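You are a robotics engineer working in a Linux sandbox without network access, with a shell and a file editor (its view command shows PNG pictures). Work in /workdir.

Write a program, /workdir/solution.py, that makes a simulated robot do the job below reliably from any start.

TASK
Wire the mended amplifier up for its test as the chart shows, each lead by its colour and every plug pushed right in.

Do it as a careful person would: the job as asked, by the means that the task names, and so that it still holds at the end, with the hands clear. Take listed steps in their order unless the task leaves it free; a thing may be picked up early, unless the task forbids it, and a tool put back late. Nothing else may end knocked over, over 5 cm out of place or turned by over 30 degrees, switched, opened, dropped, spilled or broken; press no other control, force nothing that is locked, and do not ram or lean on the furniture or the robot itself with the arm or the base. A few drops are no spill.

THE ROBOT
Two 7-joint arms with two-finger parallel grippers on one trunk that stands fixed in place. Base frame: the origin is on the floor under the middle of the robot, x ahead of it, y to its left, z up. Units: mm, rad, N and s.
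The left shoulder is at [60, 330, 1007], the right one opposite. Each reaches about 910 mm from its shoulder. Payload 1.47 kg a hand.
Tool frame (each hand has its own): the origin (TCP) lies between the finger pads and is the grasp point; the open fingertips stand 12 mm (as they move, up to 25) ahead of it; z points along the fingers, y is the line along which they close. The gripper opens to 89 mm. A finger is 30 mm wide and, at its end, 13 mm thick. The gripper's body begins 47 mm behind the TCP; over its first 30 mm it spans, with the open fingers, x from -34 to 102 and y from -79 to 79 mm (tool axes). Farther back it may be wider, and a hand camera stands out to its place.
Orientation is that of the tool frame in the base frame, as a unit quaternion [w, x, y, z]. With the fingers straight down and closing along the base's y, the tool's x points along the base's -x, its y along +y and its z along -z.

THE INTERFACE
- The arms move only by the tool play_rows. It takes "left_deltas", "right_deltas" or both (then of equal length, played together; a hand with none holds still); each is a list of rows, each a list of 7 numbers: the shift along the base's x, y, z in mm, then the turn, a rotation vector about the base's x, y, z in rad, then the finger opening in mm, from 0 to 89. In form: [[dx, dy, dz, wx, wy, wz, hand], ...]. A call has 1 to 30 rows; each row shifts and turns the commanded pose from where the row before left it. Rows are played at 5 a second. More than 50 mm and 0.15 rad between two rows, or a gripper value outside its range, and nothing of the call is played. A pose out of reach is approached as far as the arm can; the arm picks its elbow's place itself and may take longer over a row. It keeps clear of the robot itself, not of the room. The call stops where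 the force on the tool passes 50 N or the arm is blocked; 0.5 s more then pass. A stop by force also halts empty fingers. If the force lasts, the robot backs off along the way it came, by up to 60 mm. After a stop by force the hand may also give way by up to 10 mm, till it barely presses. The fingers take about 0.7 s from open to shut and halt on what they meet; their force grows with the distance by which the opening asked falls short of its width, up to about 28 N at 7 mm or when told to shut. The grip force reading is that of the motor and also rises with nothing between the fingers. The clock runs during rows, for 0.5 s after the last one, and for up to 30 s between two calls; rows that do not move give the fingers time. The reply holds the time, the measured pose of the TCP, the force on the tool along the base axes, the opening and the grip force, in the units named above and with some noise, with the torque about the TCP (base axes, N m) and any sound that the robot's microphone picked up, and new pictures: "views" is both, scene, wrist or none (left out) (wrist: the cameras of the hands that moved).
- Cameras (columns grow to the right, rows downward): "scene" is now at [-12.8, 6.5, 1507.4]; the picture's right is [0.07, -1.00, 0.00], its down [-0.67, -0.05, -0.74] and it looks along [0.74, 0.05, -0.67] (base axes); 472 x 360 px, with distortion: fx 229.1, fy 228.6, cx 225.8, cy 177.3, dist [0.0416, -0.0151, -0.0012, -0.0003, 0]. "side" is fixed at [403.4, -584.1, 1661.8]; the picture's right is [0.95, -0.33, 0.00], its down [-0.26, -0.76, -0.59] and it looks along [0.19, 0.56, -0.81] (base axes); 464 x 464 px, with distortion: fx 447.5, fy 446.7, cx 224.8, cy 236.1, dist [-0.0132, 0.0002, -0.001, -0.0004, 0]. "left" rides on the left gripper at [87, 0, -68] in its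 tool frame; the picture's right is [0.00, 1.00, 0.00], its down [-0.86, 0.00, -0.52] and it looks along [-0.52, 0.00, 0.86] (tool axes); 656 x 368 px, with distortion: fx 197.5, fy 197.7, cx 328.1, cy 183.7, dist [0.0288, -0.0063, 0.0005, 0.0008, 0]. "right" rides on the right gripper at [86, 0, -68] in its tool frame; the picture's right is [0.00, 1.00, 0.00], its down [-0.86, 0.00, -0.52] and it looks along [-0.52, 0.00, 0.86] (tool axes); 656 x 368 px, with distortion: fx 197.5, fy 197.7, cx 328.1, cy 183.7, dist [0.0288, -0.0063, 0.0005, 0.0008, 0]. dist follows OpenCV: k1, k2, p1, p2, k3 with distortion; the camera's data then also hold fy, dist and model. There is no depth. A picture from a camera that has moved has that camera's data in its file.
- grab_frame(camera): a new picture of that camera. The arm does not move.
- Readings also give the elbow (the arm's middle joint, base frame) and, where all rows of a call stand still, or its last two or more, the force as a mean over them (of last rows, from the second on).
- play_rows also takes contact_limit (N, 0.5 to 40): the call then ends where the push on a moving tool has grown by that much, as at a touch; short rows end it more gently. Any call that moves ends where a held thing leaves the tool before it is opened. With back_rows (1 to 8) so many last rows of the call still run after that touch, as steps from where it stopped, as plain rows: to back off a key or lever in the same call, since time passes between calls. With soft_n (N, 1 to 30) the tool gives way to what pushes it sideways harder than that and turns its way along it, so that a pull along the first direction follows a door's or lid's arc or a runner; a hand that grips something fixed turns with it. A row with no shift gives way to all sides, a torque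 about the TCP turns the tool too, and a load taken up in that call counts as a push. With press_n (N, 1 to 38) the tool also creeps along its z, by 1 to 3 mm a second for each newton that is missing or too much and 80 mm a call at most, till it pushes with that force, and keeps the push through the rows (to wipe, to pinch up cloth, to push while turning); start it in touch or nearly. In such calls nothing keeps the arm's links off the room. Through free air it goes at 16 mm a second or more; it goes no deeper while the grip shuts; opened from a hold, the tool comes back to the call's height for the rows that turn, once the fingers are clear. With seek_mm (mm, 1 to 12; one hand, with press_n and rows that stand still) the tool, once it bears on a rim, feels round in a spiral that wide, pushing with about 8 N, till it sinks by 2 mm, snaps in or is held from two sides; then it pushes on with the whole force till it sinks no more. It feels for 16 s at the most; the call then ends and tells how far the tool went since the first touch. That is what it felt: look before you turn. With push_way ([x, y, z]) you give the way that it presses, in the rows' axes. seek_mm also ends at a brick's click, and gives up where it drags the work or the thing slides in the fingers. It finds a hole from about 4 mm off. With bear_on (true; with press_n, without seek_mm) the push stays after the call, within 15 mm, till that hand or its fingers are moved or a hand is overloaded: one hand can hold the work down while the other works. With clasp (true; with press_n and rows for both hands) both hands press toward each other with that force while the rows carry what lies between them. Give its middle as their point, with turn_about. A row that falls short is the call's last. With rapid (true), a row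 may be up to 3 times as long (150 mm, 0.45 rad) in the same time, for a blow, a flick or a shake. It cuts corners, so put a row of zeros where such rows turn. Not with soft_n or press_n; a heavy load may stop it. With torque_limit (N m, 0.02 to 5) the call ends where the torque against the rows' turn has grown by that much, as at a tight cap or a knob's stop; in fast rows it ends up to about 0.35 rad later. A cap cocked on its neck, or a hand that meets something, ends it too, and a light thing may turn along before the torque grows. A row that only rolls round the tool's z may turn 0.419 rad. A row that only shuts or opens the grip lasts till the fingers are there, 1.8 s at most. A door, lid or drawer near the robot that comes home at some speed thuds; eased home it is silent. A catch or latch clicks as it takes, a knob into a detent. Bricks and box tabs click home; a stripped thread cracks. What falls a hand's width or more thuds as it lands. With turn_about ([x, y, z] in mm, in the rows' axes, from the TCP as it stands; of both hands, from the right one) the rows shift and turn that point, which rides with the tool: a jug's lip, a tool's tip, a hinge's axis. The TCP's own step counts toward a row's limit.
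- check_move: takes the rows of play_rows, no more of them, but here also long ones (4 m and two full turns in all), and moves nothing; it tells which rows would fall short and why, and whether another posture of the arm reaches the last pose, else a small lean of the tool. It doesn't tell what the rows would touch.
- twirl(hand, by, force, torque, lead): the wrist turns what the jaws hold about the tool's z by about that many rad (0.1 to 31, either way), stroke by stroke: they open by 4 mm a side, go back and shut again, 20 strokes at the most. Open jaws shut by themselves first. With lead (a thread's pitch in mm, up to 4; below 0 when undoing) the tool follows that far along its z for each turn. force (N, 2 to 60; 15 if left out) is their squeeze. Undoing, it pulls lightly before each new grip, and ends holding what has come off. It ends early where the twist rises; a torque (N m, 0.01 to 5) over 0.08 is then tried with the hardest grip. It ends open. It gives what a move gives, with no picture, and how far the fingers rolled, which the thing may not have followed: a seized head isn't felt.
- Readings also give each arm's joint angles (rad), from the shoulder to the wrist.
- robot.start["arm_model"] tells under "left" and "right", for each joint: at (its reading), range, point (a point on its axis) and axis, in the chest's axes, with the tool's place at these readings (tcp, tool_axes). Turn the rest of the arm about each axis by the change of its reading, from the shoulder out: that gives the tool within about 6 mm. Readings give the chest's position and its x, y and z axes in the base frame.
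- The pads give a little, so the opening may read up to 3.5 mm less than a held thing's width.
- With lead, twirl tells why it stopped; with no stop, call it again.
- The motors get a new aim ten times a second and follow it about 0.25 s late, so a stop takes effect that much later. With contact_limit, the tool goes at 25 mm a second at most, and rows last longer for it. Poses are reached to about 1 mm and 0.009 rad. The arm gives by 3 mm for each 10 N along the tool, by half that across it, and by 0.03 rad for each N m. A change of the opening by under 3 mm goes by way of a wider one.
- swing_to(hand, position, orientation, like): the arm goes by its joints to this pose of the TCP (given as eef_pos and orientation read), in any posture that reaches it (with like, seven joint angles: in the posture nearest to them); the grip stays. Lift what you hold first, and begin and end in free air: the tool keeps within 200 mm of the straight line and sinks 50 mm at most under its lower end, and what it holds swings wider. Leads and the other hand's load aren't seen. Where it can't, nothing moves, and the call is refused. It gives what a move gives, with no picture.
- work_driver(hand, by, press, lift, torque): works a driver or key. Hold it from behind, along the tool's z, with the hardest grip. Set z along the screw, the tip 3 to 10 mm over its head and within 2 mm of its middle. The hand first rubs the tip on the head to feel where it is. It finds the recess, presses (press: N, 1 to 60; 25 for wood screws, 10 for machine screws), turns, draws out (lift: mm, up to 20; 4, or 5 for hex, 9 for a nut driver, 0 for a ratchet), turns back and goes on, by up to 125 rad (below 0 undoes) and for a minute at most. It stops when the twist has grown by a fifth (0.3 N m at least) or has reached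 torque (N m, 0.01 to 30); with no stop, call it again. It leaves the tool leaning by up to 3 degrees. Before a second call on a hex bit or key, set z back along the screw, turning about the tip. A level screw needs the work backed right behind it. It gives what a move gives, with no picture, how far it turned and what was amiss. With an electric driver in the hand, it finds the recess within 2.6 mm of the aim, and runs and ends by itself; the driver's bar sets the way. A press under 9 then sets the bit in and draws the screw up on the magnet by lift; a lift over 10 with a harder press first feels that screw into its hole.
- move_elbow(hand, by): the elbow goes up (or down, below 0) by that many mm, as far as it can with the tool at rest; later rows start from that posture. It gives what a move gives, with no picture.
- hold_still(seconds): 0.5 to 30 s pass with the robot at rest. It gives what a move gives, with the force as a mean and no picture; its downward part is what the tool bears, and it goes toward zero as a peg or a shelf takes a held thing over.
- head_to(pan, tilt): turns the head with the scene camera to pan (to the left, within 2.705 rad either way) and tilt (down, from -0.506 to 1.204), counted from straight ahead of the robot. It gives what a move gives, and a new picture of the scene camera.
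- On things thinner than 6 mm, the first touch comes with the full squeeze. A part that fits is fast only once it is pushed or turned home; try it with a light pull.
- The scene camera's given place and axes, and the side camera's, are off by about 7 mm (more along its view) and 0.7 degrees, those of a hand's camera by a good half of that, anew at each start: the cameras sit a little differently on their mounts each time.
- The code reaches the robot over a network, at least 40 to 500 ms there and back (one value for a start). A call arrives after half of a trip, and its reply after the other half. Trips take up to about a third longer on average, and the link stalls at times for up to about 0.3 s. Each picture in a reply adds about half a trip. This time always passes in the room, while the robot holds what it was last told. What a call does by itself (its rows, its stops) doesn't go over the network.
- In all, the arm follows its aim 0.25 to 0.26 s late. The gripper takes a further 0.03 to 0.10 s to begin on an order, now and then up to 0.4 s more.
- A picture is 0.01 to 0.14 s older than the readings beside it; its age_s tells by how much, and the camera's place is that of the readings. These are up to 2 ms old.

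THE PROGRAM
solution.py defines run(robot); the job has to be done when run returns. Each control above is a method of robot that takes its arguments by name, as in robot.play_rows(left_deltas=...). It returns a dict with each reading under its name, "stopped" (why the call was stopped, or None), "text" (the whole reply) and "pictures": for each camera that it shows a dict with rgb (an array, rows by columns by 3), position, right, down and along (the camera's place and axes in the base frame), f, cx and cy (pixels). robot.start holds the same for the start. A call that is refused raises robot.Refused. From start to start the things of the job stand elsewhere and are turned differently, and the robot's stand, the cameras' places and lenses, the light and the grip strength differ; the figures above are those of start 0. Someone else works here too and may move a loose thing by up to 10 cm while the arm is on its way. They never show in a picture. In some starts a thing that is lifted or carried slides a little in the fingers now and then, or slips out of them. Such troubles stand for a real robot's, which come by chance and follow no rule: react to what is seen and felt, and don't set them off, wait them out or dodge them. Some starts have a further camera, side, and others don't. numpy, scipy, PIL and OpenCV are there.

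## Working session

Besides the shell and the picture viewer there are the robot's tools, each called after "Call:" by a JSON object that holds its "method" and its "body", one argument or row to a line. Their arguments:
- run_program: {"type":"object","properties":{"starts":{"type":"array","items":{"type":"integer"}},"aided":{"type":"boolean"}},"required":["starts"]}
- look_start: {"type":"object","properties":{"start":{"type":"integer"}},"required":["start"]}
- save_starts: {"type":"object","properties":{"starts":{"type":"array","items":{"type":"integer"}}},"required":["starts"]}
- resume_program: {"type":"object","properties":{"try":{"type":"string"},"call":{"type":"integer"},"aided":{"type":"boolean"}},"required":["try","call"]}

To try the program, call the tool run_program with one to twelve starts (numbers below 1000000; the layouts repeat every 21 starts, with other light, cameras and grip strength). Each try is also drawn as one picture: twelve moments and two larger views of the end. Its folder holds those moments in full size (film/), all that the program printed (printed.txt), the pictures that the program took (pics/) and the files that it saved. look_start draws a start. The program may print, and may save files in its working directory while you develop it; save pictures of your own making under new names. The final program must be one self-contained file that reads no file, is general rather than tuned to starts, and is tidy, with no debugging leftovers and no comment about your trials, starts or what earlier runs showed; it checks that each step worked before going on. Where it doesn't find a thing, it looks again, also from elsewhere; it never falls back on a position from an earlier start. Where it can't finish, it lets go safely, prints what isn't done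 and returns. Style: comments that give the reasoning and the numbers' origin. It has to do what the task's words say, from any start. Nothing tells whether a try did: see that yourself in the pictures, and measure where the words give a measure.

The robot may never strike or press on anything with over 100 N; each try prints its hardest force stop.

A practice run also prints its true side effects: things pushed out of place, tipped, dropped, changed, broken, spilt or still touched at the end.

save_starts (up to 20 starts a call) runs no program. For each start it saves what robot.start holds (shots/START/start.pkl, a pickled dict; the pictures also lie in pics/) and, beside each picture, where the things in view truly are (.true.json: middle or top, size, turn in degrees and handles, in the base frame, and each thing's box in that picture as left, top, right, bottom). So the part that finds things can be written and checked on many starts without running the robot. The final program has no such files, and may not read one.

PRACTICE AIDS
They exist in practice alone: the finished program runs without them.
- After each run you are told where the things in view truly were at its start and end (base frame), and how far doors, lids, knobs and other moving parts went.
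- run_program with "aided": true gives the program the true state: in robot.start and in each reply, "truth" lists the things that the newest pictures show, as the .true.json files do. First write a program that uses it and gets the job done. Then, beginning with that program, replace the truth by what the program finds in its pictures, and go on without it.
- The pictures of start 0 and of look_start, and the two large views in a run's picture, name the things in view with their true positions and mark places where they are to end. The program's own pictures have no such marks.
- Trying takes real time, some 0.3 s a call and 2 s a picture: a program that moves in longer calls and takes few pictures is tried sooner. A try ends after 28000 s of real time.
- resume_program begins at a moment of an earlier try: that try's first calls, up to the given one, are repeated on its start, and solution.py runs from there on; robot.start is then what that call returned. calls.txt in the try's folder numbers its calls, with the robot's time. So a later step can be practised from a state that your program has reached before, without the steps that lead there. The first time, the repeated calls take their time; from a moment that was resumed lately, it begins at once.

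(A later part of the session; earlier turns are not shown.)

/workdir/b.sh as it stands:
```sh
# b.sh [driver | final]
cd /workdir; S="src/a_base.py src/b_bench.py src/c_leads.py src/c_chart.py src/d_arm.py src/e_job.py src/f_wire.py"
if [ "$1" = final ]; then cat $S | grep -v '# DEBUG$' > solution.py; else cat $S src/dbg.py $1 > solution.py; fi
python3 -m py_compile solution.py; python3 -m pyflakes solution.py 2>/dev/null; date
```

```bash
cd /workdir && cat src/d_arm.py src/e_job.py src/dbg.py
```

```text
# ---------------------------------------------------------------- the arms

class Arm:
    """One arm. Its aim is kept as a place, a yaw and a lean (see tool_axes)."""

    def __init__(self, robot, hand):
        self.robot, self.hand, self.reply = robot, hand, robot.start
        self.shoulder = vec(60, 330 * SIDE[hand], 1007)
        self.grip = 89.0
        self.snapped = self.popped = False  # Heard: a plug going home, a plug coming out.
        self.aim_here()

    def read(self, what):
        return self.reply[f"{self.hand}_{what}"]

    @property
    def pose(self):
        w, x, y, z = self.read("orientation")
        return np.array(self.read("eef_pos"), float), Rotation.from_quat([x, y, z, w]).as_matrix()

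    def aim_here(self):
        """Take the measured pose for the aim, as the robot does after a stop."""
        self.position, self.axes = self.pose
        self.yaw = self.wound(self.position, bearing(self.axes[:, 1]) - 90)
        self.lean = float(np.degrees(np.arctan2(self.axes[:, 2] @ heading(self.yaw), -self.axes[2, 2])))

    def easy_yaw(self, position):
        """The yaw at which the last joint is in the middle of its range: the camera then
        looks back at the shoulder. The hand can turn nearly half a turn from it either way."""
        return bearing(position - self.shoulder) + 180

    def wound(self, position, yaw):
        return self.easy_yaw(position) + wrap(yaw - self.easy_yaw(position))

    def spare(self, position, yaw, lean):
        """How far (mm) a pose lies within reach. Upper arm and forearm span 645 mm; the wrist
        is 247 mm behind the TCP and 76 mm to one side of the tool's axis. The last joint's
        turn counts too, with 5 mm to the degree."""
        fingers = tool_axes(yaw, lean)[:, 2]
        span = position - 247 * fingers - self.shoulder
        along = span @ fingers
        stretch = np.hypot(along, np.sqrt(max(span @ span - along ** 2, 0)) - 76)
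        return min(645 - stretch, 5 * (160 - abs(wrap(yaw - self.easy_yaw(position)))))

    def rows_to(self, stops, step):
        """Rows through stops of (place, yaw, lean); None keeps the value."""
        rows, position, axes, yaw, lean = [], self.position, self.axes, self.yaw, self.lean
        for place, new_yaw, new_lean in stops:
            place = position if place is None else np.asarray(place, float)
            new_yaw = yaw if new_yaw is None else self.wound(place, new_yaw)
            new_lean = lean if new_lean is None else new_lean
            askew = turn_of(tool_axes(yaw, lean).T @ axes)
            angle = np.radians(np.hypot(new_yaw - yaw, new_lean - lean)) + norm(askew)
            count = int(max(1, np.ceil(norm(place - position) / step), np.ceil(angle / 0.14)))
            for t in np.arange(1, count + 1) / count:
                new_axes = tool_axes(yaw + t * (new_yaw - yaw), lean + t * (new_lean - lean)) @ turn((1 - t) * askew)
                rows.append([*(place - position) / count, *turn_of(new_axes @ axes.T), self.grip])
                axes = new_axes
            position, yaw, lean = place, new_yaw, new_lean
        return rows, (position, axes, yaw, lean)

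    def listen(self, reply):
        heard = "".join(line for line in reply["text"].splitlines() if line.startswith("heard"))
        self.snapped |= "snap" in heard
        self.popped |= "pop" in heard
        return reply

    def play(self, rows, **options):
        rows = [[float(value) for value in row] for row in rows]
        try:
            self.reply = self.listen(self.robot.play_rows(**{self.hand + "_deltas": rows}, **options))
        except self.robot.Refused as refusal:
            print("REFUSED", refusal)  # DEBUG
            raise Trouble("a move was refused") from refusal
        return not self.reply["stopped"]

    def still(self, count):
        return [[0, 0, 0, 0, 0, 0, self.grip]] * count

    def go(self, *stops, step=40.0, rest=0, **options):
        """Move through the stops and rest for some rows; False if the arm was stopped or fell short."""
        rows, aim = self.rows_to(stops, step)
        rows, stretched = rows + self.still(rest), False
        for first in range(0, len(rows), 30):
            if not self.play(rows[first:first + 30], **options):
                self.aim_here()
                return False
            stretched |= "out of reach" in self.reply["text"]
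        position, axes = self.pose
        if stretched and (norm(position - aim[0]) > 4 or norm(turn_of(axes @ aim[1].T)) > 0.03):
            self.aim_here()
            return False
        self.position, self.axes, self.yaw, self.lean = aim
        return True

    def shift(self, by, **options):
        return self.go((self.position + by, None, None), **options)

    def swing(self, place):
        """Go there by the joints, fingers down. This also undoes the twists that an arm
        gathers along rows: it ends with the elbow up and the wrist straight."""
        x, y, z, w = Rotation.from_matrix(tool_axes(self.easy_yaw(place), 0)).as_quat()
        try:
            self.reply = self.listen(self.robot.swing_to(
                hand=self.hand, position=place.tolist(), orientation=[w, x, y, z],
                like=[0.6, 0.1, -0.5, 1.9, 0.1, 1.1, 0.0]))
        except self.robot.Refused:
            return False
        self.aim_here()
        return not self.reply["stopped"]

    def raise_wrist(self):
        """The wrist stands off the tool's axis away from the forearm. Where it hangs below
        that axis, a lower elbow swings it round to the side."""
        for _ in range(4):
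            last = self.read("joint angles")[6]
            if (self.axes @ (np.cos(last), np.sin(last), 0))[2] < 0.2:
                break
            try:
                self.reply = self.listen(self.robot.move_elbow(hand=self.hand, by=-60))
            except self.robot.Refused:
                break
            self.aim_here()

    def set_grip(self, opening):
        self.grip = opening
        self.play(self.still(2))
        return self.read("grip_width")

    def picture(self):
        picture = self.listen(self.robot.grab_frame(camera=self.hand))["pictures"][self.hand]
        return View(picture, self.hand, self.pose, self.read("grip_width"))


# ---------------------------------------------------------------- looking round

CAMERA = vec(87, 0, -68)  # In the hand's frame.
TRAVEL = 180.0  # Above the bench: clear of the cases (56 mm), their plugs and most loops of cable.


class Lookout:
    """Moves the two arms about, one at a time, and keeps what their cameras saw."""

    def __init__(self, robot):
        self.bench, self.arms = Bench(), {hand: Arm(robot, hand) for hand in HANDS}
        self.busy, self.last_seen, self.chart = set(HANDS), {}, None
        self.litter = {colour: np.empty((0, 3)) for colour in COLOURS}

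    def park(self, arm):
        """Raise the empty hand and take it to its own side, clear of the bench and the other arm."""
        place = vec(350, 460 * SIDE[arm.hand], 1060)
        if arm.position[2] < 1000:
            arm.go((vec(*arm.position[:2], 1000), None, None))
        if not arm.swing(place):
            print("      swing refused")  # DEBUG
            arm.go((place, arm.easy_yaw(place), 0))
            arm.swing(place)
        self.busy.discard(arm.hand)

    def use(self, hand):
        for other in self.busy - {hand}:
            self.park(self.arms[other])
        self.busy.add(hand)
        return self.arms[hand]

    def travel(self, arm, place, yaw, lean):
        """Take the empty hand to a pose: up, across and down."""
        z = max(self.bench.top + TRAVEL, place[2])
        stops = [(vec(*arm.position[:2], z), None, None)] * bool(arm.position[2] < self.bench.top + TRAVEL - 5)
        stops += [(vec(*place[:2], z), yaw, lean)] + [(place, None, None)] * bool(z > place[2])
        if not arm.go(*stops, rest=2):
            raise Trouble("the arm did not get to its place")

    def note(self, look):
        """Keep the points of a 2 mm grid on the bench that each colour covers."""
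        grid = level_grid(self.bench.place((10, 10, 2)), 176, 584, 2.0, self.bench.yaw)

        def in_sight(points):
            near = np.linalg.norm(points - look.view.position, axis=-1) < 400
            return near & (look.view.sample(points, look.open) > 0.99)

        sight = in_sight(grid)
        for colour, old in self.litter.items():
            covered = sight & (look.view.sample(grid, look.strength(colour))[..., 0] > 0.35)
            kept = old[~in_sight(old[None])[0]] if len(old) else old
            self.litter[colour] = np.concatenate([kept, grid[covered]])
        return look

    def forget(self, colour, place, radius):
        """Drop what was seen of a lead round a place from which it is being taken."""
        self.litter[colour] = self.litter[colour][np.linalg.norm(self.litter[colour] - place, axis=1) > radius]

    def look_at(self, place, hand=None):
        """Look down on a place from 275 mm, which shows some 300 mm to either side."""
        arm = self.use(hand or ("left" if place[1] > 0 else "right"))
        yaw, arm.grip = self.bench.yaw + 180, 89.0
        self.travel(arm, vec(*place[:2], self.bench.top + 275) - tool_axes(yaw, -20) @ CAMERA, yaw, -20)
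        return self.note(Look(arm.picture(), self.bench))

    def find_bench(self, arm):
        """Look for the instruments, first from straight ahead, then from other places."""
        side = SIDE[arm.hand]
        for x, y, z in ((580, 100, 940), (560, 0, 1020), (500, 200, 1060), (640, 100, 1060), (480, -50, 1100)):
            arm.go((vec(x, y * side, z), 0, 0), rest=2)
            view = arm.picture()
            if (self.bench.origin is not None or self.bench.recognise(view)) and self.bench.sight(view, 14) >= 4:
                return view
            if not self.bench.sightings:
                self.bench.origin = None
        raise Trouble("the instruments were not found")

    def survey(self):
        """Measure the sockets and both cameras, read the chart and see where the leads lie."""
        bench, overhead, frontal = self.bench, [], []
        for hand in HANDS:
            arm, side = self.use(hand), SIDE[hand]
            overhead.append(self.find_bench(arm))
            bench.adjust()
            for local, lean, views in (((-20, 390 * side, 190), -20, overhead), ((-70, 110 * side, 140), -25, overhead),
                                       ((-110, 60 * side, 140), -75, frontal)):
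                arm.go((bench.place(local), bench.yaw + 180, lean), rest=2)
                views.append(arm.picture())
                bench.sight(views[-1], 14)
                error = bench.adjust()
        print("bench", bench.origin, round(bench.yaw, 2), "error", round(error, 2))  # DEBUG
        self.read_chart(frontal)
        looks = [self.note(Look(view, bench)) for view in overhead]
        for colour in COLOURS:
            plugs = distinct(plug for look in looks for plug in look.plugs(colour, 0.8))
            print("  ", colour, plugs[:3])  # DEBUG
            self.last_seen[colour] = plugs[0].middle if plugs else bench.place((-90, 0, 0))

    def read_chart(self, views):
        """Read the chart from the pictures at hand; if in doubt, from closer with either hand."""
        closer = [("right", -40), ("left", 40), ("right", 40), ("left", -40)]
        while True:
            stands = [(view, find_board(view, self.bench)) for view in views]
            votes = [chart_votes(view, self.bench, stand) for view, stand in stands if stand is not None]
            self.chart = chart_from(np.mean(votes, 0)) if votes else None
            print("chart", [stand for _, stand in stands], self.chart == KNOWN)  # DEBUG
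            if self.chart:
                return
            if not closer:
                raise Trouble("the chart could not be read")
            hand, left = closer.pop(0)
            arm = self.use(hand)
            self.travel(arm, self.bench.place((20, left, TRAVEL)), self.bench.yaw + 180, -80)
            views = [arm.picture()]

    def clutter(self, colours, middle, yaw, half_x, half_y):
        """The area (mm^2) that these leads cover within a rectangle on the bench."""
        area = 0.0
        for colour in colours:
            local = (self.litter[colour] - middle) @ about_z(yaw)
            area += 4.0 * np.sum((np.abs(local[:, 0]) < half_x) & (np.abs(local[:, 1]) < half_y))
        return area

import pickle, time, os, builtins
np.set_printoptions(precision=1,suppress=True,linewidth=200)
KNOWN={'red': ['supply +12 V', 'amplifier V+'], 'yellow': ['generator OUT', 'amplifier IN'], 'green': ['generator COM', 'amplifier COM'], 'blue': ['amplifier SPK+', 'meter A'], 'purple': ['amplifier SPK-', 'speaker -'], 'white': ['meter COM', 'speaker +'], 'black': ['supply 0 V', 'amplifier GND']}
Plug.__repr__=lambda p:f"({p.middle[0]:.0f},{p.middle[1]:.0f},{p.middle[2]:.1f} y{wrap(p.yaw):.0f} d{p.dip:.0f} s{p.score:.2f})"
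SPY=[]
def _small(o):
    o=dict(o)
    o['pictures']={c:dict(p,rgb=cv2.imencode('.jpg',np.asarray(p['rgb'],np.uint8)[:,:,::-1],[cv2.IMWRITE_JPEG_QUALITY,93,cv2.IMWRITE_JPEG_SAMPLING_FACTOR,cv2.IMWRITE_JPEG_SAMPLING_FACTOR_444])[1].tobytes()) for c,p in (o.get('pictures') or {}).items()}
    return o
class Spy:
    def __init__(s,robot,verbose=True,log='calls.log'):
        s.f=open(log,'w'); SPY.append(s)
        s.r=robot; s.start=robot.start; s.Refused=robot.Refused; s.log=[('start',{},_small(robot.start))]; s.n=0; s.verbose=verbose; s.t0=time.time()
    def keep(s,job):
        b=dict(job.bench.__dict__); b['sightings']=[]; pickle.dump(b,open('bench.pkl','wb'))
    def __getattr__(s,name):
        f=getattr(s.r,name)
        def g(**k):
            t=time.time(); o=f(**k); s.n+=1
            s.log.append((name,k,_small(o)))
            if s.verbose:
                extra=[l[:150].replace('the force on the tool changed by as much as was asked; the commanded pose now lies on the row','contact') for l in o['text'].split('\n') if not l.startswith(('left_','right_','time_s','chest','head pan','left joints','right joints','taken'))]
                opts={a:b for a,b in k.items() if not a.endswith('_deltas')}
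                hs=[h for h in HANDS if h+'_deltas' in k or k.get('hand')==h]
                line=f"#{s.n} {name[:5]} {' '.join(f'{a[:4]}={b}' for a,b in opts.items()) if name!='swing_to' else ''}"
                if 'time_s' in o and name not in ('check_move','grab_frame'):
                    line+=f" t={o['time_s']}"
                    for h in hs: line+=f" {h[0]} n={len(k.get(h+'_deltas',[]))} p={np.array(o[h+'_eef_pos'])} F={np.array(o[h+'_force'])} w={o[h+'_grip_width']} q={np.array(o[h+'_joint angles'])}"
                print(' '.join(line.split()), *( ['>>',extra] if extra else []),file=s.f,flush=True)
                heard=[l for l in extra if ('heard' in l and l!='heard: snap') or 'leant' in l]
                if heard: print('      ',heard)
            return o
        return g
    def save(s):
        pickle.dump(s.log,open('log.pkl','wb')); print('real time',round(time.time()-s.t0))

_out=open('notes.txt','w')
def print(*a,**k):
    if 'file' in k: return builtins.print(*a,**k)
    builtins.print(f'#{SPY[0].n if SPY else 0}',*a,file=_out,flush=True)
```

```bash
cd /workdir && cat src/a_base.py src/b_bench.py
```

```text
"""Wire the amplifier up for its test as the chart shows."""
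import functools
import itertools

import cv2
import numpy as np
from scipy.optimize import least_squares, linear_sum_assignment
from scipy.spatial.distance import cdist
from scipy.spatial.transform import Rotation

HANDS = ("left", "right")
SIDE = {"left": 1.0, "right": -1.0}
UP = np.array([0.0, 0.0, 1.0])


class Trouble(Exception):
    """A step did not work out; the caller may try it again in another way."""


class Lost(Trouble):
    """A lead is out of sight or reach; trying again at once is of no use."""


# ---------------------------------------------------------------- geometry

def vec(*values):
    return np.array(values, float)


def norm(v):
    return float(np.linalg.norm(v))


def turn(rotvec):
    return Rotation.from_rotvec(rotvec).as_matrix()


def turn_of(matrix):
    return Rotation.from_matrix(matrix).as_rotvec()


def about_z(degrees):
    return turn(UP * np.radians(degrees))


def heading(degrees):
    return about_z(degrees)[:, 0]


def bearing(v):
    return float(np.degrees(np.arctan2(v[1], v[0])))


def wrap(degrees):
    return (degrees + 180.0) % 360.0 - 180.0


def tool_axes(yaw, lean):
    """The hand's axes. With no lean the fingers point down and the camera looks along
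    the heading `yaw`; a lean tips the fingers that way too, which lowers the camera."""
    return about_z(yaw) @ turn([0.0, -np.radians(lean), 0.0]) @ np.diag([-1.0, 1.0, -1.0])


def box_corners(low, high):
    return np.array(list(itertools.product(*zip(low, high))), float)


def peak(scores):
    """Row and column of the highest score, refined by a parabola; None at the border."""
    i, j = np.unravel_index(np.argmax(scores), scores.shape)
    if not (0 < i < scores.shape[0] - 1 and 0 < j < scores.shape[1] - 1):
        return None

    def vertex(a, b, c):
        return 0.5 * (a - c) / min(a - 2 * b + c, -1e-9)

    return i + vertex(*scores[i - 1:i + 2, j]), j + vertex(*scores[i, j - 1:j + 2])


# ---------------------------------------------------------------- cameras

class View:
    """One picture of a hand camera, with the error of its mount taken out."""

    def __init__(self, picture, hand, pose, opening):
        self.hand, self.pose, self.opening = hand, pose, opening
        self.rgb = np.asarray(picture["rgb"], np.uint8)
        self.told_position = np.array(picture["position"], float)
        self.told_axes = np.array([picture[k] for k in ("right", "down", "along")], float).T
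        self.focal = vec(picture["f"], picture.get("fy", picture["f"]))
        self.middle = vec(picture["cx"], picture["cy"])
        self.lens = np.array(picture.get("dist", np.zeros(5)), float)
        self.mount(np.zeros(6))

    def mount(self, error):
        """Apply a mount error: shift (mm) and turn (mrad) in the camera's own axes."""
        self.position = self.told_position + self.told_axes @ error[:3]
        self.axes = self.told_axes @ turn(error[3:] * 1e-3)
        return self

    def pixels(self, points):
        """Where points show. What lies behind or far beside the camera lands off the picture."""
        p = (np.asarray(points, float) - self.position) @ self.axes
        depth = np.maximum(p[..., 2], np.hypot(p[..., 0], p[..., 1]) / 2.4 + 1e-6)
        x, y = p[..., 0] / depth, p[..., 1] / depth
        k1, k2, p1, p2, k3 = self.lens
        rr = x * x + y * y
        gain = 1 + rr * (k1 + rr * (k2 + rr * k3))
        u = x * gain + 2 * p1 * x * y + p2 * (rr + 2 * x * x)
        v = y * gain + 2 * p2 * x * y + p1 * (rr + 2 * y * y)
        return np.stack([u, v], -1) * self.focal + self.middle

    def rays(self, pixels):
        matrix = np.diag([*self.focal, 1.0])
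        matrix[:2, 2] = self.middle
        flat = cv2.undistortPointsIter(np.asarray(pixels, float).reshape(-1, 1, 2), matrix, self.lens,
                                       None, None, (cv2.TERM_CRITERIA_COUNT, 20, 0)).reshape(-1, 2)
        return np.c_[flat, np.ones(len(flat))] @ self.axes.T

    def at_height(self, pixels, z):
        rays = self.rays(pixels)
        return self.position + rays * ((z - self.position[2]) / rays[:, 2])[:, None]

    def mm_per_pixel(self, point):
        return float((point - self.position) @ self.axes[:, 2] / self.focal[0])

    def outline(self, points, mask=None):
        """Paint the convex outline of points into a mask of the picture's size."""
        mask = np.zeros(self.rgb.shape[:2], np.uint8) if mask is None else mask
        cv2.fillConvexPoly(mask, cv2.convexHull(np.round(self.pixels(points)).astype(np.int32)), 1)
        return mask

    def own_hand(self):
        """Mask of what the hand hides from its own camera."""
        position, axes = self.pose
        mask = np.zeros(self.rgb.shape[:2], np.uint8)
        for low, high in gripper_boxes(self.opening)[:-1]:
            self.outline(position + box_corners(low, high) @ axes.T, mask)
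        return cv2.dilate(mask, np.ones((5, 5), np.uint8))

    def sample(self, points, image=None):
        """The picture (or a map made from it) at the places where a grid of points shows."""
        uv = self.pixels(points).astype(np.float32)
        return cv2.remap(self.rgb if image is None else image, uv[..., 0], uv[..., 1], cv2.INTER_LINEAR)


def level_grid(middle, half_x, half_y, step, yaw=0.0):
    """Points of a level rectangle; rows run along the heading `yaw`, columns across it."""
    along, across = np.meshgrid(np.arange(-round(half_x / step), round(half_x / step) + 1) * step,
                                np.arange(-round(half_y / step), round(half_y / step) + 1) * step,
                                indexing="ij")
    return middle + along[..., None] * heading(yaw) + across[..., None] * heading(yaw + 90)


def gripper_boxes(opening):
    """The hand as boxes in its own frame: fingers, their links, the body and last the camera.
    The fingers ride on 55 mm links, so their tips go from 12 mm (open) to 25 mm ahead."""
    gap = opening / 2
    tip = -30 + np.sqrt(55.0 ** 2 - (gap - 9) ** 2)
    boxes = []
    for s in (-1, 1):
        boxes.append(((-15, s * gap, tip - 42), (15, s * (gap + 13), tip)))
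        boxes.append(((-17, s * min(gap + 2, 12), -50), (17, s * (gap + 36), tip - 38)))
    return boxes + [((-24, -72, -100), (24, 72, -47)), ((-34, -52, -150), (34, 52, -62)),
                    ((66, -19, -100), (102, 19, -60))]


# ---------------------------------------------------------------- the instruments

# Measured in close pictures, in mm from the bench top under the middle of the amplifier's
# front row: back, left, up. Each instrument: its left side, its right side, its height.
CASES = {"generator": (263, 177, 48), "supply": (164, 76, 56), "amplifier": (64, -64, 42),
         "meter": (-75, -145, 38), "speaker": (-155, -255, 54)}
CASE_FRONT, CASE_BACK = -25, 105
SHADES = {"generator": 0.5, "supply": 0.9, "amplifier": 0.18, "meter": 0.7, "speaker": 0.5}  # In green light.
# Each socket: its instrument, how far back and left it is, and whether its ring is red.
SOCKETS = {
    "generator OUT": ("generator", 0, 235, True), "generator COM": ("generator", 0, 205, False),
    "supply +12 V": ("supply", 0, 135, True), "supply 0 V": ("supply", 0, 105, False),
    "amplifier V+": ("amplifier", 45, 45, True), "amplifier GND": ("amplifier", 45, 15, False),
    "amplifier SPK+": ("amplifier", 45, -45, True), "amplifier IN": ("amplifier", 0, 45, True),
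    "amplifier COM": ("amplifier", 0, 15, False), "amplifier SPK-": ("amplifier", 0, -45, False),
    "meter A": ("meter", 0, -95, True), "meter COM": ("meter", 0, -125, False),
    "speaker -": ("speaker", 0, -190, False), "speaker +": ("speaker", 0, -220, True)}
LAYOUT = {name: vec(back, left, CASES[case][2]) for name, (case, back, left, _) in SOCKETS.items()}


def find_socket(view, name, guess, reach, rings_only=False):
    """The pixel of a socket that lies within `reach` mm of `guess`, or None.

    In green light every socket looks alike: a dark disc with pale rings 2.3 to 3.3 mm and
    7 to 8 mm from its middle. The rings give the truest middle; the disc against its case
    serves where a soft lens has blurred them away."""
    u, v = view.pixels(guess)
    ray = guess - view.position
    height, width = view.rgb.shape[:2]
    if not (10 < u < width - 10 and 10 < v < height - 10) or -ray[2] < 0.45 * norm(ray):
        return None
    step, half = 0.25, 10.0
    radius = np.linalg.norm(level_grid(np.zeros(3), half, half, step), axis=-1)
    zones = np.digitize(radius, [2.3, 3.3, 7.0, 8.1])
    patch = view.sample(level_grid(guess, reach + half, reach + half, step), view.rgb[..., 1].astype(np.float32))
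    for shades, blur, rim, least in (([0, 1, 0, 1, 0], 0.7, 7.9, 0.7),
                                     ([0.05, 0.5, 0.12, 0.6, SHADES[SOCKETS[name][0]]], 1.3, 8.8, 0.85)):
        drawing = cv2.GaussianBlur(np.float32(shades)[zones], (0, 0), blur * norm(ray) / view.focal[0] / step)
        scores = cv2.matchTemplate(patch, drawing, cv2.TM_CCOEFF_NORMED, mask=np.float32(radius < rim))
        scores = np.nan_to_num(scores, posinf=0.0, neginf=0.0)
        at = peak(scores)
        if at is not None and scores.max() > least:
            return view.pixels(guess + vec(at[0] * step - reach, at[1] * step - reach, 0))
        if rings_only:
            break
    return None


class Bench:
    """Where the instruments stand, and how each hand camera really sits on its mount."""

    def __init__(self):
        self.origin, self.yaw = None, 0.0
        self.mounts = {hand: np.zeros(6) for hand in HANDS}
        self.offsets = {name: np.zeros(3) for name in SOCKETS}
        self.sightings = []

    @property
    def top(self):
        return self.origin[2]

    def place(self, local):
        return self.origin + np.asarray(local, float) @ about_z(self.yaw).T

    def local(self, points):
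        return (np.asarray(points, float) - self.origin) @ about_z(self.yaw)

    def socket(self, name):
        return self.place(LAYOUT[name]) + self.offsets[name]

    def recognise(self, view):
        """Find the row by its seven red sockets. Any two red spots, taken for two of them,
        fix its place, turn and height; the guess that explains the most spots wins."""
        rgb = view.rgb.astype(np.float32) + 8
        red = (rgb[..., 0] > 1.9 * np.maximum(rgb[..., 1], rgb[..., 2])).astype(np.uint8)
        _, _, stats, spots = cv2.connectedComponentsWithStats(red)
        spots = spots[(stats[:, 4] >= 10) & (stats[:, 2:4].max(1) < 30)]
        if len(spots) < 5:
            return False
        rays = view.rays(spots)
        slopes = rays[:, :2] / -np.minimum(rays[:, 2:], -1e-3)
        reds = np.array([LAYOUT[name] for name in SOCKETS if SOCKETS[name][3]])
        best = (0.0, None, None)
        for a, b in itertools.combinations(reds, 2):
            for i, j in itertools.permutations(range(len(spots)), 2):
                drop = 300.0
                for _ in range(3):
                    span = slopes[i] * (drop - a[2]) - slopes[j] * (drop - b[2])
                    drop = a[2] + (drop - a[2]) * norm((a - b)[:2]) / max(norm(span), 1e-6)
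                yaw = wrap(bearing(span) - bearing(a - b))
                if abs(yaw) > 45 or not 120 < drop < 600:
                    continue
                origin = view.position + vec(*slopes[i] * (drop - a[2]), a[2] - drop) - about_z(yaw) @ a
                shown = view.pixels(origin + reds @ about_z(yaw).T)
                misses = np.linalg.norm(shown[:, None] - spots, axis=-1).min(1)
                score = np.exp(-(misses / 4) ** 2).sum()
                if score > best[0]:
                    best = (score, origin, yaw)
        if best[0] < 4.2:
            return False
        _, self.origin, self.yaw = best
        return True

    def sight(self, view, reach, names=SOCKETS):
        """Note the sockets that a picture shows; their number is returned."""
        view.mount(self.mounts[view.hand])
        found = {name: find_socket(view, name, self.socket(name), reach) for name in names}
        found = {name: pixel for name, pixel in found.items() if pixel is not None}
        if found:
            self.sightings.append((view, found))
        return len(found)

    def adjust(self):
        """Fit the row's place and both mounts to all sightings. Seen with the hand turned
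        different ways, a mount's error shifts the sockets differently and so gives itself
        away. Weights: a sighting is good to 0.15 px; a mount is off by some 4 mm and 7 mrad."""
        names = list(SOCKETS)
        spread = np.r_[np.tile([4, 4, 4, 7, 7, 7], 2), np.full(3 * len(names), 1.0)]

        def adopt(x):
            self.origin, self.yaw = x[:3].copy(), x[3]
            self.mounts = dict(zip(HANDS, x[4:16].reshape(2, 6).copy()))
            self.offsets = dict(zip(names, x[16:].reshape(-1, 3).copy()))

        def misses(x):
            adopt(x)
            axes = about_z(self.yaw)
            places = {name: self.origin + axes @ LAYOUT[name] + self.offsets[name] for name in names}
            errors = [(view.mount(self.mounts[view.hand]).pixels([places[name] for name in found])
                       - list(found.values())).ravel() / 0.15 for view, found in self.sightings]
            return np.concatenate(errors + [x[4:] / spread])

        first = np.r_[self.origin, self.yaw, *self.mounts.values(), *self.offsets.values()]
        fit = least_squares(misses, first, loss="soft_l1", f_scale=2.0, xtol=1e-5, ftol=1e-5)
        return 0.15 * float(np.median(np.abs(misses(fit.x)[:-len(spread)])))
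```

```bash
cd /workdir && ls runs | tail -15; for s in 61 63; do echo == $s; grep -n -E "take|push|DONE|TROUBLE|unplug|gauge|entry|plough|sweep|check" runs/029_start$s/notes.txt | cut -c1-260 | head -42; done
```

```text
026_start8
027_start45
028_start45
029_start46
029_start52
029_start54
029_start56
029_start57
029_start58
029_start59
029_start60
029_start61
029_start63
029_start71
029_start92
== 61
11:#23    left takes (555,11,747.8 y123 d0 s0.97) cost 9 style (8.0, 20.0) yaw 123
14:#30    take: past 5.5 width 11.6 shoulder [-19.8  -0.   24.4] angle 8.2
17:#39    gauge -1.2 F [0.7 0.9 1.3]
18:#43    entry: off [ 0.8 -0.5  2. ] left 7.9 F [ 1.4 -1.8  2.3]
19:#46    push: snap True proud -0.1 F 0.7 w 11.6 [ 0.5 -0.3  7.6] -0.1* [-7.   2.9 19.1] -0.1*
20:#49    DONE amplifier V+
22:#53    left takes (589,18,747.8 y160 d0 s0.97) cost -45 style (8.0, 20.0) yaw 160
25:#60    take: past 5.4 width 11.5 shoulder [-21.1  -0.   24.6] angle 8.0
27:#66    gauge 0.4 F [-0.2  0.8  1.2]
28:#70    entry: off [0.5 0.8 1.9] left 8.6 F [ 1.  -0.2 -2.2]
29:#73    push: snap False proud 4.5 F -2.2 w 11.5 [-5.5  2.3 12.1] 5.8 [-4.2  1.4 18.3] 4.7
30:#79    gauge 1.6 F [0.5 0.4 0.9]
31:#84    entry: off [-0.2  0.3  2.9] left 7.7 F [ 0.  -1.3 -2.6]
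32:#88    push: snap True proud 0.0 F -5.5 w 11.3 [-7.   1.8  8. ] 4.9 [-3.3  0.5 10.4] 0.1* [-4.1  1.4 14.8] 0.1*
33:#91    DONE supply +12 V
35:#95    left takes (536,236,747.8 y-102 d0 s0.95) cost 23 style (8.0, 20.0) yaw -102
38:#102    take: past 6.2 width 11.6 shoulder [-20.1   0.   24.9] angle 8.2
41:#111    gauge 1.0 F [0.4 0.  0.4]
42:#115    entry: off [ 0.1 -0.2  3.7] left 14.6 F [-0.4 -0.7  1.1]
44:#119    push: snap False proud 4.9 F 0.8 w 11.6 [-6.   1.  13.2] 5.9 [-4.7  1.8 18.3] 4.8
45:#125    gauge 1.9 F [ 0.2 -1.   1.1]
46:#130    entry: off [-0.5  0.4  2.5] left 6.8 F [ 0.9 -0.2  2.9]
47:#133    push: snap True proud -0.0 F 1.2 w 11.5 [-2.6 -0.7  8.9] 0.0* [-4.3  0.8 15. ] -0.0*
48:#136    DONE amplifier SPK+
50:#140    right takes (563,95,747.8 y132 d0 s0.97) cost -26 style (8.0, 20.0) yaw 132
53:#149    take: past 8.5 width 12.6 shoulder [-19.9   0.   19.5] angle 11.9
55:#155    gauge -0.8 F [ 0.3 -0.4  1.1]
56:#159    entry: off [ 0.5 -0.2  3.3] left 6.4 F [ 0.5 -1.   0.3]
57:#162    push: snap True proud -0.1 F 2.2 w 12.6 [-2.3 -2.8  8. ] -0.2* [-4.7 -3.4 15.6] -0.2*
58:#165    DONE meter A
60:#169    right takes (656,-439,747.8 y143 d0 s0.92) cost 8 style (8.0, 20.0) yaw 143
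63:#176    take: past 5.4 width 11.3 shoulder [-19.4  -0.   24.3] angle 8.0
66:#185    gauge -2.7 F [-0.5 -0.2  0.4]
67:#189    entry: off [ 0.3 -0.8  3.1] left 6.5 F [ 0.  -0.6  3.5]
68:#193    push: snap True proud 0.9 F 1.4 w 11.3 [-5.8 -6.3 13.5] 1.0* [-7.4 -6.7 17.8] 0.8* [-2.9 -2.8 18.1] 0.8*
70:#199    gauge 3.0 F [-0.4 -1.   0.5]
71:#204    entry: off [-1.   0.2  2.7] left 6.6 F [-2.5 -1.6  2.8]
72:#208    push: snap False proud 2.3 F -0.1 w 11.6 [-5.4 -4.8 13. ] 2.8 [-5.9 -3.4 17.3] 2.2 [-5.7 -3.2 18.4] 1.8
73:#214    gauge 0.9 F [-0.6 -0.2  0.8]
74:#219    entry: off [0.9 0.6 2.8] left 12.7 F [-0.4  0.   0.9]
76:#224    push: snap True proud 0.0 F 2.6 w 11.5 [-7.6 -3.9 11.2] -0.0* [-5.2 -2.4 12.7] 0.0* [-6.8 -3.2 15.8] 0.0*
77:#227    DONE amplifier GND
== 63
11:#23    left takes (558,60,747.4 y98 d0 s0.98) cost 10 style (8.0, 20.0) yaw 98
14:#30    take: past 5.1 width 11.5 shoulder [-18.5  -0.   24.6] angle 7.8
17:#39    gauge 2.1 F [1.1 0.2 1.3]
18:#43    entry: off [-1.2  0.4  4.3] left 10.7 F [ 1.5  0.4 -0.3]
19:#46    push: snap False proud 5.2 F 2.6 w 11.5 [-3.8  3.7 10.8] 7.3 [-6.8  3.9 19. ] 5.2
20:#52    gauge 2.3 F [-0.4 -0.4  1.1]
21:#57    entry: off [ 0.  -0.3  2.3] left 6.5 F [0.5 0.2 0.1]
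22:#60    push: snap False proud 2.3 F -0.2 w 11.8 [-5.8  2.5 12.7] 2.3 [-4.9  1.6 18.9] 2.0
23:#66    gauge 0.1 F [0.1 0.4 0.4]
24:#71    entry: off [ 0.5 -1.1  1.4] left 8.0 F [-0.5 -0.6  2.1]
25:#75    push: snap True proud 0.1 F 0.0 w 11.6 [-4.3  1.1  9.5] 0.0* [-5.3  1.7 13. ] -0.0* [-5.1  1.8 15. ] -0.0*
26:#78    DONE amplifier V+
28:#82    right takes (594,-17,747.4 y-115 d0 s0.94) cost 441 style (-32, 14) yaw -115
31:#89    take: past 7.0 width 11.7 shoulder [-13.3  -0.   20. ] angle -24.7
35:#100    left takes (553,-19,747.4 y-121 d0 s0.97) cost -48 style (8.0, 20.0) yaw -121
38:#109    take: past 5.2 width 12.6 shoulder [-20.8  -0.   24.6] angle 8.1
40:#115    gauge 1.6 F [0.6 0.  0.5]
41:#119    entry: off [-0.4  1.   3.6] left 15.0 F [0.3 0.5 0.9]
43:#123    push: snap False proud 5.0 F 2.8 w 11.6 [-5.1  1.  16.4] 5.2 [-4.6  0.7 19.7] 5.1
44:#129    gauge -0.5 F [0.7 0.5 0.6]
45:#134    entry: off [1.  0.  3.2] left 6.4 F [0.5 1.8 3.3]
46:#137    push: snap True proud 0.0 F 2.6 w 11.6 [ 1.3  0.9 11.5] 0.0* [-2.7  3.8 16.2] 0.1*
47:#140    DONE supply +12 V
49:#144    left takes (544,209,747.4 y-116 d0 s0.97) cost 24 style (8.0, 20.0) yaw -116
52:#151    take: past 5.0 width 11.5 shoulder [-20.8  -0.   24.9] angle 8.1
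55:#160    gauge 0.9 F [ 0.9 -0.3  0.3]
56:#164    entry: off [1.3 1.2 3.2] left 13.3 F [0.8 0.4 0.3]
58:#168    push: snap True proud -0.3 F 3.1 w 11.5 [-4.   2.8 10.5] -0.1* [-5.1  2.9 14.5] -0.2*
59:#171    DONE amplifier SPK+
61:#175    right takes (577,96,747.4 y128 d0 s0.97) cost -24 style (8.0, 20.0) yaw 128
64:#184    take: past 8.7 width 11.6 shoulder [-18.6  -0.   20.9] angle 16.4
66:#190    gauge 1.1 F [-0.3 -0.2  0.2]
67:#194    entry: off [1.7 0.1 2. ] left 10.6 F [ 0.7  2.4 -0.2]
68:#198    push: snap True proud 0.1 F -0.2 w 11.6 [2.  3.9 6.6] 5.6 [-3.2  1.1 10.4] 0.1* [-5.9 -1.7 16.9] -0.1*
69:#201    DONE meter A
71:#205    right takes (690,-382,747.4 y-175 d0 s0.91) cost 16 style (8.0, 20.0) yaw -175
74:#212    take: past 5.2 width 11.5 shoulder [-20.5  -0.   24.9] angle 7.8
77:#221    gauge 1.9 F [-0.1  0.   0.6]
78:#225    entry: off [ 0.2 -0.3  1.1] left 7.9 F [2.2 0.  2.6]
79:#228    push: snap True proud 0.1 F 1.8 w 11.5 [-4.7 -1.   9.1] 0.2* [-5.4 -1.6 13.9] 0.1*
80:#231    DONE amplifier GND
82:#235    left takes (578,163,747.4 y122 d0 s0.83) cost -7 style (8.0, 20.0) yaw 122
```

```bash
cd /workdir && ls runs/029_start61; cat runs/029_start61/printed.txt | head -20; cat n.sh; cat pics.py; cat res.sh; cat src/t_res3.py
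```

```text
bench.pkl
calls.log
calls.txt
film
film.png
log.pkl
notes.txt
pics
printed.txt
solution.py
# condensed notes: only the unusual lines
for r in "$@"; do for d in runs/${r}*; do echo "== $d"; grep -E "TROUBLE|CRASH|REFUSED|Not done|Stopped|All seven|real time|snap False|unplug|put down|drawn out|carry:|heard|leant|refused|Error|sweep st|plough st|rearrange|straighten|taut|short of|snap True proud (0\.9|[1-9]|-[2-9])|check: bare (\[.+\]|.*True)|now cost.*style \([^8]|now cost inf" $d/notes.txt | uniq -f1 | awk '{k=$0; sub(/^#[0-9]+/,"",k); if (++c[k]<=2) print}' | sed 's/ \+/ /g' | cut -c1-${W:-130} | head -${N:-40}; done; done
from off import *
# pics.py run call...  : pictures by Spy call number
run=sys.argv[1]; L=pickle.load(open(f'runs/{run}/log.pkl','rb')); ims=[]
for a in sys.argv[2:]:
    if a.startswith('@'): run=a[1:]; L=pickle.load(open(f'runs/{run}/log.pkl','rb')); continue
    n=int(a)
    while not L[n][2].get('pictures'): n+=1
    im=rgb(list(L[n][2]['pictures'].values())[-1]); cv2.putText(im,f'{run} #{n}',(5,18),0,0.6,(255,255,0),1); ims.append(im)
montage('a',ims,2)
# res.sh run driver : debug build with that run's bench
cd /workdir; python3 -c "print('BENCH=',open('runs/$1/bench.pkl','rb').read())" > /tmp/drv.py; cat $2 >> /tmp/drv.py; bash b.sh /tmp/drv.py

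def run(robot):
    robot=Spy(robot); job=Job(robot); bench=job.bench
    try:
        job.bench.__dict__.update(pickle.loads(BENCH)); job.chart=KNOWN; job.busy=set()
        arm,helper=job.arms['left'],job.arms['right']; arm.grip=0.0; name='amplifier V+'
        arm.set_grip(SLIM); arm.shift(8*UP,rest=2); print(arm.set_grip(0.0)); z=arm.pose[0][2]
        job.hold=Hold(arm.pose[1].T@(bench.socket(name)+4.8*UP-arm.pose[0]),arm.lean+90)
        arm.snapped=False; print('regrip',job.proud(arm,name)); job.push(arm,name); print(z-arm.pose[0][2])
        job.back_away(arm)
    except Exception:
        import traceback; print('CRASH', traceback.format_exc())
    robot.save()
```

```bash
cd /workdir && diff <(grep -v '# DEBUG' runs/022_start50/solution.py) <(grep -v '# DEBUG' runs/029_start61/solution.py) | cut -c1-170 | head -220
```

```text
7a8
> from scipy.spatial.distance import cdist
718c719
<     def look_at(self, place):
---
>     def look_at(self, place, hand=None):
720c721
<         arm = self.use("left" if place[1] > 0 else "right")
---
>         arm = self.use(hand or ("left" if place[1] > 0 else "right"))
835a837,842
> def hand_points(place, yaw, lean):
>     """Points all over the hand, with its fingers nearly shut."""
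>     boxes = [np.stack(np.meshgrid(*np.linspace(low, high, 5).T), -1) for low, high in gripper_boxes(NARROW)]
>     return place + np.reshape(boxes, (-1, 3)) @ tool_axes(yaw, lean).T
> 
> 
847a855
>         self.troubles = {}  # What last went wrong with each lead.
856,858c864
<         hand = np.concatenate([np.stack(np.meshgrid(*np.linspace(low, high, 5).T), -1).reshape(-1, 3)
<                                for low, high in gripper_boxes(NARROW)])
<         local = self.bench.local(place + hand @ tool_axes(yaw, lean).T)
---
>         local = self.bench.local(hand_points(place, yaw, lean))
952c958
<     def carry(self, arm, *stops, step=25.0, rest=0, roughly=False):
---
>     def carry(self, arm, *stops, step=25.0, roughly=False, **options):
954c960
<         arrived = arm.go(*stops, step=step, rest=rest) or roughly and not arm.reply["stopped"]
---
>         arrived = arm.go(*stops, step=step, **options) or roughly and not arm.reply["stopped"]
995a1002,1009
>     def withdraw(self, colour):
>         """Lay down what a hand may still hold, and park it."""
>         for hand in list(self.busy):
>             arm = self.arms[hand]
>             if arm.grip == 0 and arm.read("grip_width") > 1.5:
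>                 self.put_down(arm, colour)
>             self.park(arm)
> 
1041,1047c1055,1058
<     def trail(self, arm, colour, first, second):
<         """Lift the whole lead clear of the others, and lay its free end down on the way in."""
<         bench = self.bench
<         spot = self.trail_spot(arm, colour, first, second)[1]
<         side, here = np.sign(spot[1] - LAYOUT[first][1]), bench.local(arm.position)
<         self.landings.append(spot)
<         above = spot + (-45, 0, 0)  # The cable leaves the plug toward the back and hangs down behind it.
---
>     def hoist(self, arm, above):
>         """Lift the whole lead clear of the others, and let it hang over a point of the bench.
>         One that has been in a socket may be caught in other leads, so it is lifted with care."""
>         bench, here = self.bench, self.bench.local(arm.position)
1049c1060
<                    (bench.place((here[0] - 30 * (here[0] > -50), here[1], 135)), None, None),
---
>                    (bench.place((here[0] - 30 * (here[0] > -50), here[1], max(135, here[2]))), None, None),
1052c1063,1064
<                    (bench.place((STRIP, spot[1] + np.clip(here[1] - spot[1], -80, 80), HANG)), None, None),
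---
>                    roughly=True, **{"contact_limit": 8} if self.landings else {})
>         self.carry(arm, (bench.place((STRIP, above[1] + np.clip(here[1] - above[1], -80, 80), HANG)), None, None),
1054a1067,1075
> 
>     def trail(self, arm, colour, first, second):
>         """Bring a lead's first plug toward its socket, and lay its free end down on the way."""
>         bench = self.bench
>         spot = self.trail_spot(arm, colour, first, second)[1]
>         side = np.sign(spot[1] - LAYOUT[first][1])
>         above = spot + (-45, 0, 0)  # The cable leaves the plug toward the back and hangs down behind it.
>         self.hoist(arm, above)
>         self.landings.append(spot)
1063a1085,1140
>     def coiled(self, colour):
>         """Whether a loose lead lies within 105 mm of a plug; folded double it spans 150 mm or more."""
>         spans = np.linalg.norm(self.litter[colour] - self.last_seen[colour], axis=1)
>         return np.sum((105 < spans) & (spans < 220)) < 0.1 * np.sum(spans < 220)
> 
>     def straighten(self, arm, colour):
>         """Coils can make a lead too short to reach from its socket into the strip. So it is strung
>         out along the strip, where the other hand takes the free plug and pulls the lead taut."""
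>         bench, side, hold = self.bench, SIDE[arm.hand], self.hold
>         helper = next(other for other in self.arms.values() if other is not arm)
> 
>         def in_strip(left, height=0):
>             return bench.place((STRIP - 10, left, height))
> 
>         start = min(range(-300, 301, 20), key=lambda left: abs(in_strip(left + 120 * side)[1]) / 4
>                     + self.clutter(others(colour), in_strip(left + 70 * side), bench.yaw, 60, 130))
>         self.hoist(arm, vec(-165, start, 0))
>         # A coiled lead spans only 140 mm, so the hand leans away to make room for the other one.
>         self.carry(arm, (bench.place((-165, start, HANG - 50)), None, None),
>                    (in_strip(start + 50 * side, 200), bench.yaw + 90 * side, -32),
>                    (in_strip(start + 150 * side, 45), None, None),
>                    (in_strip(start + 250 * side, 45), None, None), step=15, rest=2, roughly=True)
>         self.busy.discard(arm.hand)
>         try:
>             plugs = self.look_at(in_strip(start + 50 * side), helper.hand).plugs(colour, 0.75)
>             self.pull_taut(self.grip_beside(arm, helper, plugs), in_strip(start - 140 * side, 50))
>         except Trouble as trouble:
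>             self.troubles[colour] = str(trouble)
>         finally:
>             self.withdraw(colour)
>             self.busy.add(arm.hand)
>             self.hold = hold
> 
>     def grip_beside(self, arm, helper, plugs):
>         """The helper's grip on one of these plugs: well clear of the other hand, and then a deep one."""
>         taken, options = hand_points(arm.position, arm.yaw, arm.lean), []
>         for way in itertools.product(plugs, ODD_STYLES, (False, True)):
>             grip = Grip(helper, *way)
>             gap = cdist(taken, hand_points(grip.place(self.bench.top), grip.yaw, grip.lean)).min()
>             if gap > 25 and self.grip_cost(grip) < 200:
>                 options.append((min(gap, 55) + grip.style[1], grip))
>         if not options:
>             raise Trouble("there is no room for the second hand")
>         return max(options, key=lambda option: option[0])[1]
> 
>     def pull_taut(self, grip, toward):
>         """Take a plug and draw it away until its lead pulls back; coils give way at about 2 N."""
>         arm = grip.arm
>         arm.grip = NARROW
>         self.travel(arm, grip.place(self.bench.top) + 90 * UP, grip.yaw, grip.lean)
>         self.take(grip)
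>         back = heading(bearing(arm.position - toward))
>         arm.go((arm.position + 25 * UP, None, None), (toward, None, None), step=3, contact_limit=4)
>         arm.shift(20 * back - 25 * UP, step=4, contact_limit=4)
>         self.let_go(arm)
> 
1246,1253d1322
<     def withdraw(self, colour):
<         """Lay down what a hand may still hold, and park it."""
<         for hand in list(self.busy):
<             arm = self.arms[hand]
<             if arm.grip == 0 and arm.read("grip_width") > 1.5:
<                 self.put_down(arm, colour)
<             self.park(arm)
< 
1263,1266d1331
<     def __init__(self, robot):
<         super().__init__(robot)
<         self.troubles = {}  # What last went wrong with each lead.
< 
1310a1376,1377
>             if len(self.landings) > 1:
>                 self.straighten(arm, colour)
1341a1409,1410
>         if len(free) == 2 and self.coiled(colour):
>             self.straighten(arm, colour)
```

```bash
cd /workdir && for r in 014 019 021 022 029; do for d in runs/${r}_*; do [ -f $d/notes.txt ] && echo -n "$(basename $d): $(grep -c 'push: snap' $d/notes.txt)/$(grep -E 'push: snap False' $d/notes.txt | wc -l)  "; done; echo; done
```

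```text
014_start3: 16/3  014_start4: 15/1  014_start6: 16/2  014_start7: 15/1  
019_start0: 6/0  019_start2: 6/0  019_start6: 4/0  019_start7: 7/0  
021_start10: 14/0  021_start12: 16/2  021_start14: 15/1  021_start15: 15/1  021_start16: 14/0  021_start17: 17/3  021_start18: 14/0  021_start29: 23/7  
022_start40: 14/0  022_start42: 14/0  022_start43: 16/2  022_start44: 16/0  022_start45: 23/9  022_start47: 15/0  022_start48: 14/0  022_start49: 15/1  022_start50: 65/23  022_start51: 14/0  022_start53: 15/1  022_start55: 15/1  
029_start46: 47/32  029_start52: 15/1  029_start54: 18/3  029_start56: 16/2  029_start57: 26/12  029_start58: 15/1  029_start59: 18/4  029_start60: 31/11  029_start61: 18/3  029_start63: 18/3  029_start71: 14/0  029_start92: 19/5  
```

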